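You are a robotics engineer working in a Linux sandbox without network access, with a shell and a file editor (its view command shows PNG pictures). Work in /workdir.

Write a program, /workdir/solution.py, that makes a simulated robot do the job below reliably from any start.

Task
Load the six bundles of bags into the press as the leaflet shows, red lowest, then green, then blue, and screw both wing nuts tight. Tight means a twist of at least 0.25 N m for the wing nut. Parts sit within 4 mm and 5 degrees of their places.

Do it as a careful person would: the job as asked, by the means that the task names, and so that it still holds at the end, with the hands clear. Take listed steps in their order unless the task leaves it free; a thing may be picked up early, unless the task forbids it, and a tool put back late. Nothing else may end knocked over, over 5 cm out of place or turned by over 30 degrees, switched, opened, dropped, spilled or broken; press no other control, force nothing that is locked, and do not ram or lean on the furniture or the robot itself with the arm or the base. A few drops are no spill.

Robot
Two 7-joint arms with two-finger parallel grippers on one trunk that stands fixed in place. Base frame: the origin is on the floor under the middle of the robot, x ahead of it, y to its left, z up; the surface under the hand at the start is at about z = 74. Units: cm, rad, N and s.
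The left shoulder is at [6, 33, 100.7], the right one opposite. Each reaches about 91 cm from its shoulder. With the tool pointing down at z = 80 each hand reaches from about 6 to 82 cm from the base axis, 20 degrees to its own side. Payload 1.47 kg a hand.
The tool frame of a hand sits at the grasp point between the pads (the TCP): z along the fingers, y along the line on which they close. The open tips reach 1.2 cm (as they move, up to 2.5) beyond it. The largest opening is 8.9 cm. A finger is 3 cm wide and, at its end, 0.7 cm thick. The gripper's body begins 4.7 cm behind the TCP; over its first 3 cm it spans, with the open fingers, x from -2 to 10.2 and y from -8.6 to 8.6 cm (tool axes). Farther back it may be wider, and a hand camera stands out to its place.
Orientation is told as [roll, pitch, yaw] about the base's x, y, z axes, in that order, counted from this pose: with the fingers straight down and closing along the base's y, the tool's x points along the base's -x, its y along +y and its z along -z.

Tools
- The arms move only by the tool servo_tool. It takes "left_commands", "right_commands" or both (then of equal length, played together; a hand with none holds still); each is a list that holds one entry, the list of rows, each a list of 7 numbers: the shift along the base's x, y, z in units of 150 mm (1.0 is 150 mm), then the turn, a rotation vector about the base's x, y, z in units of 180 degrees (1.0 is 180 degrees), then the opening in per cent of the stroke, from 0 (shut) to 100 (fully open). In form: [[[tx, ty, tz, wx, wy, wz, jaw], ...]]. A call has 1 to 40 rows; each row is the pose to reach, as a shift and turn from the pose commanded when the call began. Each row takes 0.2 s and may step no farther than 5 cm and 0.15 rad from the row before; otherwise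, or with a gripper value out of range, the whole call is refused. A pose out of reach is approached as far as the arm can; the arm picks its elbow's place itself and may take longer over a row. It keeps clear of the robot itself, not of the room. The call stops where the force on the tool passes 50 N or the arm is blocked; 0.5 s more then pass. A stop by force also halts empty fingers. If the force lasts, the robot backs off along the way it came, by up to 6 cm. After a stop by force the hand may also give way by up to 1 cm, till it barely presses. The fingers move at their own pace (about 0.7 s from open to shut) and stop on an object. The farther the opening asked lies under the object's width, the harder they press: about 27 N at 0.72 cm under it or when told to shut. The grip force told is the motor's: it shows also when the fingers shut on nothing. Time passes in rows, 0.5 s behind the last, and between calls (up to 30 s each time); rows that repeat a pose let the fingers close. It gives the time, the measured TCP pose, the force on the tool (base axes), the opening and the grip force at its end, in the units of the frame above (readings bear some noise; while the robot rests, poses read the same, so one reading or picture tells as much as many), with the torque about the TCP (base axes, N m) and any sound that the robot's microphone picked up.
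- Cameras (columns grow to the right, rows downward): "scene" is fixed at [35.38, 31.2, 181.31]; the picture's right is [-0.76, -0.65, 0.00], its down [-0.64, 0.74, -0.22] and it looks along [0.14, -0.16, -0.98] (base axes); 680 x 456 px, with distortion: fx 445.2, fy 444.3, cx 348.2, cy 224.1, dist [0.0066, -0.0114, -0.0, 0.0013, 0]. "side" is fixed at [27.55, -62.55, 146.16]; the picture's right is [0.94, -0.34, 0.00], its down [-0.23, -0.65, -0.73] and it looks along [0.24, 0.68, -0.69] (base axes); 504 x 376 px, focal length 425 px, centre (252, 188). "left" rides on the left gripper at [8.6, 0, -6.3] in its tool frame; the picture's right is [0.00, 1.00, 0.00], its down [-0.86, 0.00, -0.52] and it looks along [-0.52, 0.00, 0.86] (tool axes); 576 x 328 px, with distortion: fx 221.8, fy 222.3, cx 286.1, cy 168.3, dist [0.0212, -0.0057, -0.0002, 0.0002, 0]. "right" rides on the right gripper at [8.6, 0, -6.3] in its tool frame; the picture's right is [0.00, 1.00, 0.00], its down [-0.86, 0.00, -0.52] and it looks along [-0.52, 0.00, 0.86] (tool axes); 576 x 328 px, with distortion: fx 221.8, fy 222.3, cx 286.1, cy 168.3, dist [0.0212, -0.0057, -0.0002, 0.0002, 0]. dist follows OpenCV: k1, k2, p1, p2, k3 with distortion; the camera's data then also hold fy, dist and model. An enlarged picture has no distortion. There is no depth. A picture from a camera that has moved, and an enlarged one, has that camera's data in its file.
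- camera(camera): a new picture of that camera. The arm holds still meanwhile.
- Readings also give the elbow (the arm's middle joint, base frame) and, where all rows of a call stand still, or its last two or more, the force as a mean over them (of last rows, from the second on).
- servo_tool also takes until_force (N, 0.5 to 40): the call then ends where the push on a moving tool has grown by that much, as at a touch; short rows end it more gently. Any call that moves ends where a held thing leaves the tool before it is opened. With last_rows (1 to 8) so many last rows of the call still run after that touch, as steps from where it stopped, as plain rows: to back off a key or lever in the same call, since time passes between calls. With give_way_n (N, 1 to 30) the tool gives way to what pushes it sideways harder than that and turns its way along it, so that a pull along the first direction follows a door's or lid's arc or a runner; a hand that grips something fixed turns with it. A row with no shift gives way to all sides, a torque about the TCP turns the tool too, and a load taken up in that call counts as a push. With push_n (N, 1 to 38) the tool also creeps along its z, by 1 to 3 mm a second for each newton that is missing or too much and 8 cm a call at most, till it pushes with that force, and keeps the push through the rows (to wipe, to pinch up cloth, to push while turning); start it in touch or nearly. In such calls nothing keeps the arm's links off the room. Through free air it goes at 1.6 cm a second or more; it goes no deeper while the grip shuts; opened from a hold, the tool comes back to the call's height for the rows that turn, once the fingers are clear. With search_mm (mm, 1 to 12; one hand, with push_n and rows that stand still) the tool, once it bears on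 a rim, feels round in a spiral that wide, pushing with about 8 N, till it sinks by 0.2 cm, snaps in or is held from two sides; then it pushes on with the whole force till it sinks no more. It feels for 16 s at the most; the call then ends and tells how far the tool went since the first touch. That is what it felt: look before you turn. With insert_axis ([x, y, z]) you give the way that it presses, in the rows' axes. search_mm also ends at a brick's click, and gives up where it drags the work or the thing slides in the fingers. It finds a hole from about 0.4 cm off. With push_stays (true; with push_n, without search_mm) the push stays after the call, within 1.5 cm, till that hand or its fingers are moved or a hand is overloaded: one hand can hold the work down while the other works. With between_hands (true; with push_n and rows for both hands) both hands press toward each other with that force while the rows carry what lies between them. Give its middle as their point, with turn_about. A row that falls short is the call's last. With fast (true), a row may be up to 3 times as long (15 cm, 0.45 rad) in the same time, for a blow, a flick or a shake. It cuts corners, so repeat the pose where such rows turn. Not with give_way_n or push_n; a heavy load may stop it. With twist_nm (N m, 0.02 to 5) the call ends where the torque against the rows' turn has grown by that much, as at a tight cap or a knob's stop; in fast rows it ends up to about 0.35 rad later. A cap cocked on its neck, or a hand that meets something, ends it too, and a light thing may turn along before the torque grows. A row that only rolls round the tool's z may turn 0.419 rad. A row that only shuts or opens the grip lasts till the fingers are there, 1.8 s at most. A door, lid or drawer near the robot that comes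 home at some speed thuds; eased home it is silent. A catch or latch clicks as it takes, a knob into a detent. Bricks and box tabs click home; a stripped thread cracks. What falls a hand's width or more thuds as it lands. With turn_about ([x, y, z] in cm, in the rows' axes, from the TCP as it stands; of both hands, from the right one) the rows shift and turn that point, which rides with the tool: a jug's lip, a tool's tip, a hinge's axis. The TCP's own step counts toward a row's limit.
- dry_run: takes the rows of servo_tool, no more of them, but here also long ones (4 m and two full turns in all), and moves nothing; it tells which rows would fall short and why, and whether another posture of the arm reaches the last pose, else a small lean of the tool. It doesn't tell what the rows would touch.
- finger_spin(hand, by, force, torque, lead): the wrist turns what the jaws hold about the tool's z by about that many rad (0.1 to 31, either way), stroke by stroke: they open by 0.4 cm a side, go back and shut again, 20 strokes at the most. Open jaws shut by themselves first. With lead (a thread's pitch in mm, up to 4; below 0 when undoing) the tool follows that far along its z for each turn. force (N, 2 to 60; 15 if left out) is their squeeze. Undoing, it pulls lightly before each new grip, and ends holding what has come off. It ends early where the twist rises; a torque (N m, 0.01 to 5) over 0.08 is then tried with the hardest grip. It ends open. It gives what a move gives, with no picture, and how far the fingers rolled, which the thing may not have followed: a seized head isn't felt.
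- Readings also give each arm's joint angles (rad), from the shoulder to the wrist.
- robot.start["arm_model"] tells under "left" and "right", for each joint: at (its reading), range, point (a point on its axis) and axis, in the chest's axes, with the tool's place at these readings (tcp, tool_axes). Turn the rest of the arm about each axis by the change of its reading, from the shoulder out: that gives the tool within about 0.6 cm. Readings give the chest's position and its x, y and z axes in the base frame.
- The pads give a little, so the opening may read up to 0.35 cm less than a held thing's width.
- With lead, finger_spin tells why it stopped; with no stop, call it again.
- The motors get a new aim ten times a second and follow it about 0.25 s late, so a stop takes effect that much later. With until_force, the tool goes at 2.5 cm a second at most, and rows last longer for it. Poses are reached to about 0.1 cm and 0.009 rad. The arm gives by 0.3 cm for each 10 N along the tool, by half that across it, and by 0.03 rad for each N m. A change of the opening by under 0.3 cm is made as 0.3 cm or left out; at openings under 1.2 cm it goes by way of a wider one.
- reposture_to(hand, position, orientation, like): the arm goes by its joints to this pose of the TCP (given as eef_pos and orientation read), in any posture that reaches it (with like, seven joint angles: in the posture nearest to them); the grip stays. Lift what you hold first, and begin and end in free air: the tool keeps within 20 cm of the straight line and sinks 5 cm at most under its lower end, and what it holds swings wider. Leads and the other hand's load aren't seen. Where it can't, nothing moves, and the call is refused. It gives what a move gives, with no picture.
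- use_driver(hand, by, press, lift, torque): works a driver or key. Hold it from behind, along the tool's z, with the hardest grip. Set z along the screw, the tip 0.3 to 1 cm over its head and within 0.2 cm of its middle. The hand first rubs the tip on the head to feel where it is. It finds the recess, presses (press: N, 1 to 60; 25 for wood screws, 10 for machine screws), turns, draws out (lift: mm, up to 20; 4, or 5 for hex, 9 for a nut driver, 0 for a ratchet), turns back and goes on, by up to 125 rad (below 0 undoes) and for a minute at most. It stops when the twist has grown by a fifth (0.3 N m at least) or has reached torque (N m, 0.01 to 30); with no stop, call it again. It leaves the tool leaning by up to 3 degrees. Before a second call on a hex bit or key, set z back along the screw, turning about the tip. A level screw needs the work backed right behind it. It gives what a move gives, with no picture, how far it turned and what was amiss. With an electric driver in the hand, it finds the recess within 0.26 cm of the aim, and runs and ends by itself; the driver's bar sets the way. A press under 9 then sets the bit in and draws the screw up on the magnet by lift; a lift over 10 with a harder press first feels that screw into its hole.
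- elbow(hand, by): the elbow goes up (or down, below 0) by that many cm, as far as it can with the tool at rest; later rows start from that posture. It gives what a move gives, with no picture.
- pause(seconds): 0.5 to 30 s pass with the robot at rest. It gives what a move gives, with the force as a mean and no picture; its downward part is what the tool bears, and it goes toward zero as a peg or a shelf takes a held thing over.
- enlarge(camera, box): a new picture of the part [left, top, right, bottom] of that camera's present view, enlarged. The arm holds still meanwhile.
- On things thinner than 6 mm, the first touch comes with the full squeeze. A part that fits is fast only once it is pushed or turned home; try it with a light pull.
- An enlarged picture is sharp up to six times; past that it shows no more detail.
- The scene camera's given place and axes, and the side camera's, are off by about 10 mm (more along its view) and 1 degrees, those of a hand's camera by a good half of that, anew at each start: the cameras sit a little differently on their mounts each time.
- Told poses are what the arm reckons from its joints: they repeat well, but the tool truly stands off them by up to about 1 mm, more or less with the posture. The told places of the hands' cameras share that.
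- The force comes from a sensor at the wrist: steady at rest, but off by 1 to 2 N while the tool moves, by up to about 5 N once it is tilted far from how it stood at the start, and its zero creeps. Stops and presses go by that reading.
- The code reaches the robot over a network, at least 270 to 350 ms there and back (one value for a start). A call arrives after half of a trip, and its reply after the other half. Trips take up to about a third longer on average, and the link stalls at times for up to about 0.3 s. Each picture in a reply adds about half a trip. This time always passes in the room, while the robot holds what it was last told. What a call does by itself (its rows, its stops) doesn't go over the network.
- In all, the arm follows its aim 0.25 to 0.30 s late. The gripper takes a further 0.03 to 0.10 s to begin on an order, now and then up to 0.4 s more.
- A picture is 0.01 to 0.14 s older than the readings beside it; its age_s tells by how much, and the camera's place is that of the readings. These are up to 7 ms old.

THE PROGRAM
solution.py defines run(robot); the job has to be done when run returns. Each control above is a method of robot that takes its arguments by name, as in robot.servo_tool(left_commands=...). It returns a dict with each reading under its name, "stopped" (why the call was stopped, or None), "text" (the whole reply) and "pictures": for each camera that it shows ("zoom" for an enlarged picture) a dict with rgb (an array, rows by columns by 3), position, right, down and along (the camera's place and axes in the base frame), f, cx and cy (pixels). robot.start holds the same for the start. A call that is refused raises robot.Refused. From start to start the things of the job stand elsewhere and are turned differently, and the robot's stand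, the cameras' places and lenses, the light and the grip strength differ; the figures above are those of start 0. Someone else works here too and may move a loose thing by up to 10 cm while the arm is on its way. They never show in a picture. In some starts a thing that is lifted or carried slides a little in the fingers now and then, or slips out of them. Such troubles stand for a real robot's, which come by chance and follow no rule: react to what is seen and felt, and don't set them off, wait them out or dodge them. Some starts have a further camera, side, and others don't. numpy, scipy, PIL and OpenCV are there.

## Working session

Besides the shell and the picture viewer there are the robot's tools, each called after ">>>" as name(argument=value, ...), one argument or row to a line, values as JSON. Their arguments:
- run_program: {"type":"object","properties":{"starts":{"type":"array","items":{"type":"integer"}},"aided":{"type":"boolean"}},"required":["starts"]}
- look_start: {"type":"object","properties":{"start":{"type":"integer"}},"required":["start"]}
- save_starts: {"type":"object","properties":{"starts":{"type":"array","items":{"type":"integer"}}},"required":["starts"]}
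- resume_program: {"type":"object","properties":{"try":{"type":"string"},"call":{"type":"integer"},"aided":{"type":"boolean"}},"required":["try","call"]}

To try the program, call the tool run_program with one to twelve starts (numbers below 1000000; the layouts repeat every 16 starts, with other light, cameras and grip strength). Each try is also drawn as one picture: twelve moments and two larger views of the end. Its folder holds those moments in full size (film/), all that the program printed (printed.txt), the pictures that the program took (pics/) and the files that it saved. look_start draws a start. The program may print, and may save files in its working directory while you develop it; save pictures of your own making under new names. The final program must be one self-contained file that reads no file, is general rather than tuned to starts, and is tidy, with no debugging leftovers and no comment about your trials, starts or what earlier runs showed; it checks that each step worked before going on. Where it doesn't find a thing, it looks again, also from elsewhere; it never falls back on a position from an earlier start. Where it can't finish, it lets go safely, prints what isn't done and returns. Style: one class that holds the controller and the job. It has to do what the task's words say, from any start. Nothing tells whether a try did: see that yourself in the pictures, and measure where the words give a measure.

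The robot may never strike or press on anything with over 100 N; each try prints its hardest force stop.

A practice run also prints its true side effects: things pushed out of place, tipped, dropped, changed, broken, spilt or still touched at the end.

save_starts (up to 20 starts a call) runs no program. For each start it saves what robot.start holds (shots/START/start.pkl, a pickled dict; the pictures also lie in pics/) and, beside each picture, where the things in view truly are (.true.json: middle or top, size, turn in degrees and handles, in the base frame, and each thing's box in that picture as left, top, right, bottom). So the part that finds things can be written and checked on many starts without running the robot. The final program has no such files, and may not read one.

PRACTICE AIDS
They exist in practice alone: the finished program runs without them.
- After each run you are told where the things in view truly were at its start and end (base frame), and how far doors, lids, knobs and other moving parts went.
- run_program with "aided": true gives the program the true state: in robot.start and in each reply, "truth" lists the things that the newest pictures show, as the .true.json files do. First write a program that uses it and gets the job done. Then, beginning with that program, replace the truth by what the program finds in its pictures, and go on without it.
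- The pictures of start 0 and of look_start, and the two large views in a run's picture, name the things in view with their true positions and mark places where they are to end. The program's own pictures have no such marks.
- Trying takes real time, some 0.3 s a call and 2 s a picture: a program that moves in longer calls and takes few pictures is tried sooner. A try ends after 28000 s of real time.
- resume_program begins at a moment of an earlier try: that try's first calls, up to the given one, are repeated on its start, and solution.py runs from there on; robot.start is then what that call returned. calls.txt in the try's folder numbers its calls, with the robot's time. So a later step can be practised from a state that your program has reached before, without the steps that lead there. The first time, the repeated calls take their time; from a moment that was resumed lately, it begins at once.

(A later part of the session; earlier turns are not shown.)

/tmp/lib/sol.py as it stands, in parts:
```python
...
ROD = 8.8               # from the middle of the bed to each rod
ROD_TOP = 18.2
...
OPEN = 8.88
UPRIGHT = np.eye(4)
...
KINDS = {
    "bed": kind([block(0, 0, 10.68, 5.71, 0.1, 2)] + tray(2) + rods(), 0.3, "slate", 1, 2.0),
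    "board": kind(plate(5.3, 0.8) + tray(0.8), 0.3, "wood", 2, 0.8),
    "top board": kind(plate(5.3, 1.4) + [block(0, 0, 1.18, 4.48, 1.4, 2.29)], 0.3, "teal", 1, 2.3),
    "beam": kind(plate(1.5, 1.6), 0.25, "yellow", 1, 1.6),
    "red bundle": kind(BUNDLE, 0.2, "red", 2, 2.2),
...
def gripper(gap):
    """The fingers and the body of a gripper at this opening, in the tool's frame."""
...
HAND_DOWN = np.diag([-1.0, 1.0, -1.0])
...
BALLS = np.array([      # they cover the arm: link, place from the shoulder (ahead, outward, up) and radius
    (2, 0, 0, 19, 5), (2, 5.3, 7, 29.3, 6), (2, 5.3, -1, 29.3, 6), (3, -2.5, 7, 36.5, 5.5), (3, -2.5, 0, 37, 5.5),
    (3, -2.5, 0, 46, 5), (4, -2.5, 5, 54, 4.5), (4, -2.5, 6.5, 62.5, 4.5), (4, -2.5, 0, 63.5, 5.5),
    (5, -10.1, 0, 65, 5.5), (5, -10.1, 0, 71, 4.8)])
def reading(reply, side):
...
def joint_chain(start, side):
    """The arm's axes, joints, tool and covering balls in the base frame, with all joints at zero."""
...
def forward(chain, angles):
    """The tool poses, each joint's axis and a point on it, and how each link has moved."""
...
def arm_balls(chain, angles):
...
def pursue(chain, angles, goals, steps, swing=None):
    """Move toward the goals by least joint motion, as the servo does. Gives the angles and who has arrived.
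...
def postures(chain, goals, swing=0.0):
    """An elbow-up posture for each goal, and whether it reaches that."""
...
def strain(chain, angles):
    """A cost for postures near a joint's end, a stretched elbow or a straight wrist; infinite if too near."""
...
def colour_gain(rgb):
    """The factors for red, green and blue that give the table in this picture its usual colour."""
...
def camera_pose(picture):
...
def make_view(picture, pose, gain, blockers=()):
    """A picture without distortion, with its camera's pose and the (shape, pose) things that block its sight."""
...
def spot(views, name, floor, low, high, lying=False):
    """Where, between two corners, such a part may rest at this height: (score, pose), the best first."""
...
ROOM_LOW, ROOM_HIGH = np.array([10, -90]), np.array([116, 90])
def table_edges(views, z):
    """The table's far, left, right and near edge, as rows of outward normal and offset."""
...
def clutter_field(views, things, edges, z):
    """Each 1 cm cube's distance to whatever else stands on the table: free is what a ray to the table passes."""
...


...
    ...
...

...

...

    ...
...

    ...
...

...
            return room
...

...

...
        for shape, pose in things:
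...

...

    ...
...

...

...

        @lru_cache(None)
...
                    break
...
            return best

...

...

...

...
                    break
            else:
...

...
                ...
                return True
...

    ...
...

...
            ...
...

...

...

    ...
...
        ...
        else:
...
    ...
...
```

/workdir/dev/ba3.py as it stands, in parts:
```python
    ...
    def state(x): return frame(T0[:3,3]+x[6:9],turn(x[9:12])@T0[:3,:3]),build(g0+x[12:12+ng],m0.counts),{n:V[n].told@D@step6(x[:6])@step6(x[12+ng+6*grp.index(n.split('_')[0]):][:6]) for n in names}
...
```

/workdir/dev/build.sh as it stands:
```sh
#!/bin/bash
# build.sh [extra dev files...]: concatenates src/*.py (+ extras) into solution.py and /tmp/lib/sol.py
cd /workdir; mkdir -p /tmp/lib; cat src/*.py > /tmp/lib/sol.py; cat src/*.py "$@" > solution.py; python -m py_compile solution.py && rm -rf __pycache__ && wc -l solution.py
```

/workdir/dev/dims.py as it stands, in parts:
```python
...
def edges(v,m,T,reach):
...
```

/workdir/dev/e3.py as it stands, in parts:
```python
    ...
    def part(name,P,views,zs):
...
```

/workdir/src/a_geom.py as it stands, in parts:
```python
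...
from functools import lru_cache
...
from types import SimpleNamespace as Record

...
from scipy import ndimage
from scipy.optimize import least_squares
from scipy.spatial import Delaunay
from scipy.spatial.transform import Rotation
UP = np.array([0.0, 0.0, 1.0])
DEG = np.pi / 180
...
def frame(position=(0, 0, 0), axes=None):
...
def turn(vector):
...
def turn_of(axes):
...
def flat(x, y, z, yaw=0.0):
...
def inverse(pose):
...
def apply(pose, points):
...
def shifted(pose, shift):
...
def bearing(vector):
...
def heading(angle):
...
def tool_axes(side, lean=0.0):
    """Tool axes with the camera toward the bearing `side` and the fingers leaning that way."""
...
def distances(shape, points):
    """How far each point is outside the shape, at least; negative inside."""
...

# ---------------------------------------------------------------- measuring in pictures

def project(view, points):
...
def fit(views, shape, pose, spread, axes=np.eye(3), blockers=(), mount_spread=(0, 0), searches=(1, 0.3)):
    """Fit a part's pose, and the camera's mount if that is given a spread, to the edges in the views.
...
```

```bash
cd /workdir && grep -h -o "stopped.*" runs/00[2-7]*/printed.txt | cut -c1-200 | sort | uniq -c | sort -rn | head -5
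cat > src/e_base.py <<'E'


# ---------------------------------------------------------------- the controller and the job

TABLE = 74.0
HIGH = 104.0            # the hands travel no lower than this
HOVER = 8.0             # from this far above its place a hand looks and then feels its way down
SIDES = ("left", "right")


class Mishap(Exception):
    """A step did not go as it should have."""


class PressLoader:
    def __init__(self, robot):
        self.robot, self.state = robot, robot.start
        self.arms = [Record(side=side, chain=joint_chain(robot.start, side), opening=OPEN, load=None, grip=None,
                            mount=inverse(reading(robot.start, side)) @ camera_pose(robot.start["pictures"][side]),
                            gain=colour_gain(robot.start["pictures"][side]["rgb"])) for side in SIDES]
        self.parts, self.stack, self.bed = [], [], None
        self.edges, self.clutter = None, None

    # ------------------------------------------------------------ readings and plain moves

    def pose(self, arm):
        return reading(self.state, arm.side)

    def angles(self, arm):
        return np.array(self.state[f"{arm.side}_joint angles"])

    def gap(self, arm):
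        return self.state[f"{arm.side}_finger_gap"]

    def play(self, arm, steps, **options):
        """Run rows of (shift, turn, opening). Tells whether a guard among the options ended them."""
        rows = [[*(np.asarray(shift) / 15), *(np.asarray(twist) / np.pi), np.clip(100 * opening / OPEN, 0, 100)]
                for shift, twist, opening in steps]
        self.state = self.robot.servo_tool(**{f"{arm.side}_commands": [np.array(rows).tolist()]}, **options)
        arm.opening = steps[-1][2]
        if self.state["stopped"] and not options:
            raise Mishap(self.state["stopped"])
        return bool(self.state["stopped"])

    def move(self, arm, goal, pace=3.5, **options):
        start = self.pose(arm)
        shift, twist = (goal - start)[:3, 3], turn_of(goal[:3, :3] @ start[:3, :3].T)
        count = min(40, int(max(np.linalg.norm(shift) / pace, np.linalg.norm(twist) / 0.12)) + 1)
        return self.play(arm, [(shift * row / count, twist * row / count, arm.opening)
                               for row in range(1, count + 1)], **options)

    def lift(self, arm, height, **options):
        return self.move(arm, shifted(self.pose(arm), UP * height), **options)

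    def set_opening(self, arm, opening):
        if abs(opening - arm.opening) > 0.01:
            self.play(arm, [(np.zeros(3), np.zeros(3), opening)] * 2)

    def look(self, arm, at=None, zoom=1.0):
        """A view from the arm's camera, enlarged around a point if one is given."""
        hand = self.pose(arm)
        blockers = [(gripper(round(self.gap(arm), 1)).in_view, hand)]
        if at is None:
            return make_view(self.robot.camera(camera=arm.side)["pictures"][arm.side], hand @ arm.mount, arm.gain, blockers)
        whole = self.robot.start["pictures"][arm.side]
        size = np.array(whole["rgb"].shape[1::-1])
        middle = project(Record(pose=hand @ arm.mount, focal=whole["f"], centre=size / 2), at)
        corner = np.clip(middle - size / zoom / 2, 0, size - size / zoom)
        box = np.r_[corner, corner + size / zoom].astype(int).tolist()
        return make_view(self.robot.enlarge(camera=arm.side, box=box)["pictures"]["zoom"], hand @ arm.mount, arm.gain, blockers)

    # ------------------------------------------------------------ keeping clear

    def things(self, *but):
        """The shapes and poses of the parts whose places are known, except those in a hand or named."""
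        but = [*but, *(arm.load for arm in self.arms)]
        return [(KINDS[part.name].shape, part.pose) for part in self.parts if not any(part is other for other in but)]

    def room_around(self, points):
        """How far the points are from the walls and from the clutter."""
        room = (self.edges[:3, 3] - points @ self.edges[:3, :3].T).min(-1)
        if self.clutter is None:
            return room
        cubes = np.moveaxis(points - (*ROOM_LOW, TABLE), -1, 0)
        return np.minimum(room, ndimage.map_coordinates(self.clutter, cubes, order=1, mode="nearest"))

    def clearance(self, shape, pose, things):
        """How far a shape stays from the room, the table and the things."""
        points, middle = apply(pose, shape.points), apply(pose, shape.middle)
        least = min(self.room_around(points).min(), points[:, 2].min() - TABLE + 0.6 * (shape.radius < 7))
        for other, place in things:
            back = inverse(place)
            if distances(other, apply(back, middle[None]))[0] < shape.radius + min(least, 3):
                theirs = apply(inverse(pose) @ place, other.points)
                theirs = theirs[np.linalg.norm(theirs - shape.middle, axis=1) < shape.radius + 3]
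                least = min(least, distances(other, apply(back, points)).min(), distances(shape, theirs).min(initial=9))
        return least

    def arm_clearance(self, arm, path, things):
        """How far the arm's links stay from the room and the things, at each posture of a path."""
        balls = arm_balls(arm.chain, path)
        room = np.minimum(self.room_around(balls), balls[..., 2] - TABLE)
        for shape, pose in things:
            room = np.minimum(room, distances(shape, apply(inverse(pose), balls.reshape(-1, 3))).reshape(room.shape))
        return (room - BALLS[:, 4]).min(1)

    def hand_risk(self, hands, opening, things):
        """A cost for how near the hand comes to anything at these poses; infinite if too near."""
        shapes, fingers, body = gripper(round(opening, 1)), 9, 9
        for hand in hands:
            fingers = min(fingers, self.clearance(shapes.fingers, hand, things))
            body = min(body, self.clearance(shapes.body, hand, things))
            if fingers < 0.04 or body < 0.45:
                return np.inf
        return 2 * max(0, 0.7 - fingers) + max(0, 2 - body)

    # ------------------------------------------------------------ planning ways

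    def follow(self, arm, angles, waypoints, count):
        """The postures that the servo will pass on its way through the poses, for many ways at once."""
        path, arrived = [angles], np.ones(len(angles), bool)
        for start, end in zip(waypoints, waypoints[1:]):
            twist = turn_of(end[:, :3, :3] @ start[:, :3, :3].transpose(0, 2, 1))
            for share in np.arange(1, count + 1) / count:
                goals = start + share * (end - start)
                goals[:, :3, :3] = Rotation.from_rotvec(share * twist).as_matrix() @ start[:, :3, :3]
                angles, there = pursue(arm.chain, angles, goals, 3)
                path.append(angles)
                arrived &= there
        path = np.stack(path, 1)
        jerk = np.abs(np.diff(path, axis=1)).max((1, 2))
        cost = strain(arm.chain, path).max(1) + 5 * np.maximum(0, jerk - 0.2)
        return path, np.where(arrived, cost, np.inf)

    def descents(self, arm, goals, rise):
        """For each goal, ways down to it from travelling height: the postures along them and their costs."""
        inward = arm.chain.points[0] - goals[:, :3, 3]
        inward[:, 2] = 0
        inward /= np.linalg.norm(inward, axis=1)[:, None]
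        hovers, ways = goals.copy(), []
        hovers[:, 2, 3] += rise
        for swing, pull in product(SWINGS[arm.side], (0, 4, 9)):
            highs = hovers.copy()
            highs[:, :3, 3] += pull * inward
            highs[:, 2, 3] = np.maximum(highs[:, 2, 3], HIGH)
            angles, reached = postures(arm.chain, highs, swing)
            path, cost = self.follow(arm, angles, [highs, hovers, goals], 5)
            ways.append((path, np.where(reached, cost + 0.04 * pull, np.inf)))
        paths, costs = zip(*ways)
        return np.stack(paths, 1), np.stack(costs, 1)

    def way_finder(self, arm, goals, rise, opening, things, load=None):
        """The least costs that the goals may have, and a function that gives a goal's true cost and clear way."""
        _, first, index = np.unique(goals.reshape(-1, 16).round(2) + 0.0, axis=0, return_index=True, return_inverse=True)
        paths, costs = self.descents(arm, goals[first], rise)

        @lru_cache(None)
        def clear_way(number, grip):
            best = Record(cost=np.inf)
            risk = self.hand_risk([shifted(goals[first[number]], UP * rise * share) for share in (0, 0.25, 0.5, 0.75, 1)],
                                  opening, things) if np.isfinite(costs[number].min()) else np.inf
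            for variant in np.argsort(costs[number]):
                cost, path = costs[number, variant], paths[number, variant]
                if not cost + risk < best.cost:
                    break
                room = self.arm_clearance(arm, path, things).min()
                hands = forward(arm.chain, path[:5])[0]
                if room > 1.2:
                    cost += max(risk, self.hand_risk(hands[::-1], opening, things)) + 0.5 * max(0, 3.5 - room)
                    if cost < best.cost and (load is None or all(
                            self.clearance(load, hand @ np.reshape(grip, (4, 4)), things) > 0.3 for hand in hands[:4])):
                        best = Record(cost=cost, arm=arm, path=path, high=hands[0], goal=goals[first[number]], rise=rise)
            return best

        def way(number, grip=UPRIGHT):
            return clear_way(index.ravel()[number], tuple(grip.ravel().round(2)))

        return costs.min(1)[index.ravel()], way

    def travel_room(self, arm, start, end):
        """The least room, beyond what it needs, that the arm has while its joints go evenly to `end`."""
        path = np.linspace(start, end, int(np.abs(end - start).max() / 0.15) + 3)
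        things, shapes = self.things(), gripper(round(self.gap(arm), 1))
        other, = (each for each in self.arms if each is not arm)
        room = self.arm_clearance(arm, path, things) - 1.2
        for step, hand in enumerate(forward(arm.chain, path)[0]):
            carried = [(KINDS[arm.load.name].shape, hand @ arm.grip)] if arm.load else []
            for shape, pose in [(shapes.fingers, hand), (shapes.body, hand), *carried]:
                room[step] = min(room[step], self.clearance(shape, pose, things) - 1.5)
            room[step] = min(room[step], np.linalg.norm(hand[:3, 3] - self.pose(other)[:3, 3]) - 22)
        return room[1:].min() - min(0, room[0] - 0.2, room[-1] - 0.2)

    def travel(self, arm, end):
        """Go by the joints to a posture at travelling height, by way of another if the direct way isn't clear."""
        start, stations = self.angles(arm), [end]
        if self.travel_room(arm, start, end) < 0:
            shoulder = arm.chain.points[0]
            places = np.array([frame((x, shoulder[1] * share, z), tool_axes(0))
                               for x in (42, 55) for share in (0.25, 0.6) for z in (110, 120)])
            vias = [postures(arm.chain, places, swing) for swing in SWINGS[arm.side]]
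            vias = [np.r_[via[:6], roll] for angles, reached in vias for via in angles[reached] for roll in (start[6], end[6])]
            for via in sorted(vias, key=lambda via: np.abs(via - start).max() + np.abs(via - end).max()):
                if self.travel_room(arm, start, via) >= 0 and self.travel_room(arm, via, end) >= 0:
                    stations = [via, end]
                    break
            else:
                raise Mishap("there is no clear way")
        for station in stations:
            goal = forward(arm.chain, station[None])[0][0]
            orientation = Rotation.from_matrix(goal[:3, :3] @ HAND_DOWN).as_euler("xyz")
            self.state = self.robot.reposture_to(hand=arm.side, position=goal[:3, 3].tolist(),
                                                 orientation=orientation.tolist(), like=station.tolist())
            if self.state["stopped"]:
                raise Mishap(self.state["stopped"])

    def travel_to_any(self, arm, goals, costs):
        """Go to the cheapest of these poses that the arm can take up in the clear. Tells whether there was one."""
        ways, things = [], self.things()
        for swing in SWINGS[arm.side]:
            angles, reached = postures(arm.chain, np.array(goals), swing)
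            room = self.arm_clearance(arm, angles, things)
            cost = costs + strain(arm.chain, angles) + 0.5 * np.maximum(0, 4 - room)
            ways += [(cost[n], angles[n], goals[n]) for n in np.flatnonzero(reached & (room > 1.5) & np.isfinite(cost))]
        for _, angles, goal in sorted(ways, key=lambda way: way[0]):
            if self.clearance(gripper(OPEN).body, goal, things) > 2.5:
                self.travel(arm, angles)
                return True
        return False

    def park(self, arm):
        shoulder = arm.chain.points[0]
        if np.linalg.norm((self.pose(arm)[:3, 3] - shoulder)[:2]) > 28:
            shares = np.array([1.15, 1, 0.85, 0.7])
            self.travel_to_any(arm, [frame((30, shoulder[1] * share, 110), tool_axes(0)) for share in shares], -3 * shares)

    def make_room_for(self, arm):
        for other in self.arms:
            if other is not arm:
                self.park(other)

    # ------------------------------------------------------------ getting to know the cell

    def view_of(self, arm, point, distance):
        """A view from travelling height, as straight down on the point as the arm can give; None if it can't."""
        out = bearing(point - arm.chain.points[0])
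        goals, costs = [], []
        for side, lean in product(np.arange(-3, 4) * 30 * DEG, np.array([15, 31, 45, 58]) * DEG):
            axes = tool_axes(out + side, lean)
            sight = axes @ arm.mount[:3, 2]
            goal = frame(point + sight * distance / sight[2] - axes @ arm.mount[:3, 3], axes)
            goals.append(shifted(goal, UP * max(0, HIGH + 1 - goal[2, 3])))
            costs.append(3 * np.arccos(-sight[2]) + 0.3 * abs(side))
        self.make_room_for(arm)
        self.set_opening(arm, OPEN)
        return self.look(arm) if self.travel_to_any(arm, goals, np.array(costs)) else None

    def calibrate(self, arm, views):
        """Find how the camera sits on the hand from views of the bed, and put the views right."""
        shape = KINDS["bed"].shape
        marks = np.array([(x, y, 2) for x in (-10, 10) for y in (-5, 5)] + [(x, 0, ROD_TOP) for x in (-ROD, ROD)])
        hands = [view.pose @ inverse(arm.mount) for view in views]
        for doubt in (1.0, 0.4):
            seen, near = [], self.bed.pose[:3, 3]
            for view, hand in zip(views, hands):
                for _, guess in spot([view], "bed", TABLE, near - 4, near + 4)[:1]:
                    found = fit([view], shape, guess, doubt * np.array([0.5, 0.5, 1, DEG, DEG, 2.5 * DEG]), searches=(1, 0.5, 0.2))
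                    if found.support > 0.7 and found.points > 600:
                        local = inverse(view.pose) @ found.pose
                        seen.append((hand @ arm.mount, local, (25 / np.linalg.norm(local[:3, 3])) ** 2))
            if len(seen) < 3:
                raise Mishap("the bed can't be measured")

            def changed(x):
                return frame(x[:3], turn(x[3:6])), self.bed.pose @ flat(x[6], x[7], 0, x[8])

            def misses(x):
                change, bed = changed(x)
                pairs = [(camera @ change @ local, weight) for camera, local, weight in seen]
                return np.r_[np.concatenate([weight * (apply(pose, marks * np.sign(pose[:3, 0] @ bed[:3, 0]) ** np.array([1, 1, 0]))
                                                       - apply(bed, marks)).ravel() for pose, weight in pairs]), 0.03 * x[:3], 2 * x[3:6]]

            change, self.bed.pose = changed(least_squares(misses, np.zeros(9), loss="soft_l1", f_scale=0.1).x)
            arm.mount = arm.mount @ change
            for view, hand in zip(views, hands):
                view.pose = hand @ arm.mount

    def first_look(self, arm):
        """Find the bed and calibrate the arm's camera on it."""
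        shoulder, views = arm.chain.points[0], []
        for x, share in ((50, 0.55), (68, 0.1), (68, 0.8)):
            views += filter(None, [self.view_of(arm, np.array([x, shoulder[1] * share, TABLE]), 47)])
            beds = spot(views, "bed", TABLE, (25, -70), (100, 70))
            if self.bed is None and beds and beds[0][0] > 0.55:
                self.bed = Record(name="bed", pose=beds[0][1])
                self.parts.append(self.bed)
            if self.bed:
                break
        else:
            raise Mishap("the press bed is nowhere to be seen")
        out = self.bed.pose[:3, 3] - shoulder
        place = shoulder + heading(bearing(out)) * min(np.hypot(*out[:2]), 61)
        for side in np.array([-140, -50, 50, 140]) * DEG:
            if self.travel_to_any(arm, [frame((*place[:2], HIGH), tool_axes(bearing(out) + side))], np.zeros(1)):
                views.append(self.look(arm))
        self.calibrate(arm, views)
        return views

    def survey(self):
        """Calibrate both cameras, and learn where the walls, the parts and all other things are."""
        pictures = self.robot.start["pictures"].values()
        self.edges = table_edges([make_view(each, camera_pose(each), colour_gain(each["rgb"])) for each in pictures], TABLE)
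        self.edges[:, 3] -= 4
        views = []
        for arm, inner in zip(self.arms, (1, 2)):
            views += self.first_look(arm)
            self.edges[inner] = table_edges(views, TABLE)[inner]
            outer = np.sign(arm.chain.points[0, 1]) * min(self.edges[inner, 3] - 11, 42)
            for x, y in ((74, 0.3 * outer), (79, outer)):
                views += filter(None, [self.view_of(arm, np.array([x, y, TABLE]), 40)])
        self.edges = table_edges(views, TABLE)
        for name in KINDS:
            self.take_stock(name, views)
        self.clutter = clutter_field(views, self.things(), self.edges, TABLE)
        return views

    def take_stock(self, name, views):
        pass
E
python - <<'E'
s=open('/workdir/src/a_geom.py').read()
s=s.replace("from types import","from itertools import product\nfrom types import").replace("from scipy.spatial import Delaunay","from scipy.optimize import least_squares\nfrom scipy.spatial import Delaunay")
open('/workdir/src/a_geom.py','w').write(s)
E
dev/build.sh; cd dev; python - <<'E'
from util import *
S=pickle.load(open('../shots/0/start.pkl','rb'))
for side in SIDES:
  ch=joint_chain(S,side)
  for p in [(63,40,80),(42,40,104),(30,33,110),(80,40,104)]:
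    for sw in(-1,-.5,0,.5,1):
        pp=np.array(p)*[1,np.sign(ch.points[0,1]),1]
        q,ok=postures(ch,frame(pp,tool_axes(0,.5*(p[0]>70)))[None],sw); b=arm_balls(ch,q)[0]
        if side=='left' or p[0]==63: print(side,p,sw,ok,q.round(2),'outer',(abs(b[:,1])+BALLS[:,4]).max().round(1),strain(ch,q).round(2))
E
```

```text
      2 stopped in row 13 (left hand): the force on the tool changed by as much as was asked; the commanded pose now lies on the row's line, as far along as the tool got
      2 stopped in row 11 (left hand): the force on the tool changed by as much as was asked; the commanded pose now lies on the row's line, as far along as the tool got
      1 stopped': None, 'text': 'time_s: 0.0\nleft_eef_pos: [39.62, 23.92, 108.18]\nleft_orientation: [0.0, 0.0, 0.0]\nleft_ft_force: [0.0, 0.0, 0.0]\nleft_ft_torque: [0.0, 0.0, 0.0]\nleft_finger_gap: 8.88\nl
      1 stopped', 'text', 'time_s', 'left_eef_pos', 'left_orientation', 'left_ft_force', 'left_ft_torque', 'left_finger_gap', 'left_grip_force', 'left_joint angles', 'left_elbow', 'right_eef_pos', 'right_orie
      1 stopped in row 4 (left hand): the arm was blocked (forearm on something outside); the commanded pose is now the measured one
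948 solution.py
left (63, 40, 80) -1 [ True] [[ 0.59  0.77 -0.86  1.75  0.7   0.96 -0.56]] outer 45.6 [0.47]
left (63, 40, 80) -0.5 [ True] [[ 0.26  0.6  -0.45  1.78  0.33  0.84 -0.34]] outer 47.9 [0.12]
left (63, 40, 80) 0 [ True] [[-0.12  0.55 -0.    1.79 -0.    0.8  -0.12]] outer 49.9 [0.]
left (63, 40, 80) 0.5 [ True] [[-0.51  0.6   0.45  1.78 -0.33  0.84  0.09]] outer 54.8 [0.12]
left (63, 40, 80) 1 [ True] [[-0.84  0.77  0.86  1.75 -0.7   0.96  0.31]] outer 60.5 [0.47]
left (42, 40, 104) -1 [ True] [[ 0.93 -0.65 -0.85  2.18 -0.48  1.45  0.26]] outer 60.4 [0.4]
left (42, 40, 104) -0.5 [ True] [[ 0.39 -0.44 -0.48  2.2  -0.2   1.34 -0.  ]] outer 52.2 [0.12]
left (42, 40, 104) 0 [ True] [[-0.19 -0.38  0.    2.21 -0.    1.31 -0.19]] outer 49.2 [0.]
left (42, 40, 104) 0.5 [ True] [[-0.77 -0.44  0.48  2.2   0.2   1.34 -0.38]] outer 47.3 [0.12]
left (42, 40, 104) 1 [ True] [[-1.31 -0.66  0.85  2.18  0.48  1.45 -0.64]] outer 45.5 [0.4]
left (30, 33, 110) -1 [ True] [[ 1.21 -1.12 -0.55  2.26 -0.52  1.89  0.77]] outer 66.4 [0.21]
left (30, 33, 110) -0.5 [ True] [[ 0.71 -0.9  -0.38  2.29 -0.3   1.71  0.42]] outer 59.5 [0.09]
left (30, 33, 110) 0 [ True] [[-0.   -0.8  -0.    2.31 -0.    1.63 -0.  ]] outer 46.0 [0.]
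left (30, 33, 110) 0.5 [ True] [[-0.71 -0.9   0.38  2.29  0.3   1.71 -0.42]] outer 39.9 [0.09]
left (30, 33, 110) 1 [ True] [[-1.22 -1.12  0.55  2.26  0.52  1.89 -0.77]] outer 38.5 [0.21]
left (80, 40, 104) -1 [ True] [[ 0.4   0.75 -0.86  1.16  0.76  1.   -0.45]] outer 46.7 [0.49]
left (80, 40, 104) -0.5 [ True] [[ 0.17  0.63 -0.44  1.19  0.4   0.89 -0.3 ]] outer 48.2 [0.13]
left (80, 40, 104) 0 [ True] [[-0.11  0.59  0.01  1.2   0.06  0.85 -0.14]] outer 49.8 [0.]
left (80, 40, 104) 0.5 [ True] [[-0.4   0.64  0.45  1.19 -0.29  0.87  0.03]] outer 53.2 [0.12]
left (80, 40, 104) 1 [ True] [[-0.63  0.76  0.88  1.17 -0.66  0.96  0.2 ]] outer 57.2 [0.47]
right (63, 40, 80) -1 [ True] [[ 0.59  0.77 -0.86  1.75  0.7   0.96 -0.56]] outer 45.6 [0.47]
right (63, 40, 80) -0.5 [ True] [[ 0.27  0.6  -0.45  1.78  0.33  0.84 -0.34]] outer 47.9 [0.12]
right (63, 40, 80) 0 [ True] [[-0.12  0.55 -0.    1.79 -0.    0.8  -0.12]] outer 49.9 [0.]
right (63, 40, 80) 0.5 [ True] [[-0.51  0.6   0.45  1.78 -0.33  0.84  0.09]] outer 54.8 [0.12]
right (63, 40, 80) 1 [ True] [[-0.83  0.77  0.86  1.75 -0.7   0.96  0.31]] outer 60.5 [0.47]
```

```bash
cd /workdir && ls && wc -l src/*.py dev/*.py && cat dev/build.sh
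```

```text
dev
pics
runs
shots
solution.py
src
start0
   275 src/a_geom.py
    81 src/b_parts.py
    93 src/c_arm.py
   172 src/d_see.py
   327 src/e_base.py
    16 dev/a1.py
    24 dev/a2.py
    15 dev/ba1.py
    40 dev/ba2.py
    35 dev/ba3.py
   177 dev/base.py
    24 dev/c1.py
     8 dev/d2.py
    14 dev/d3.py
    49 dev/dims.py
    24 dev/e1.py
    30 dev/e2.py
    18 dev/e3.py
     5 dev/e4.py
    26 dev/e5.py
    27 dev/g1.py
    15 dev/g2.py
    26 dev/kin0.py
    69 dev/lib0.py
    15 dev/mont.py
    18 dev/t1.py
    15 dev/t2.py
    36 dev/t3.py
    25 dev/util.py
    88 dev/vis0.py
    12 dev/w1.py
  1799 total
#!/bin/bash
# build.sh [extra dev files...]: concatenates src/*.py (+ extras) into solution.py and /tmp/lib/sol.py
cd /workdir; mkdir -p /tmp/lib; cat src/*.py > /tmp/lib/sol.py; cat src/*.py "$@" > solution.py; python -m py_compile solution.py && rm -rf __pycache__ && wc -l solution.py
```

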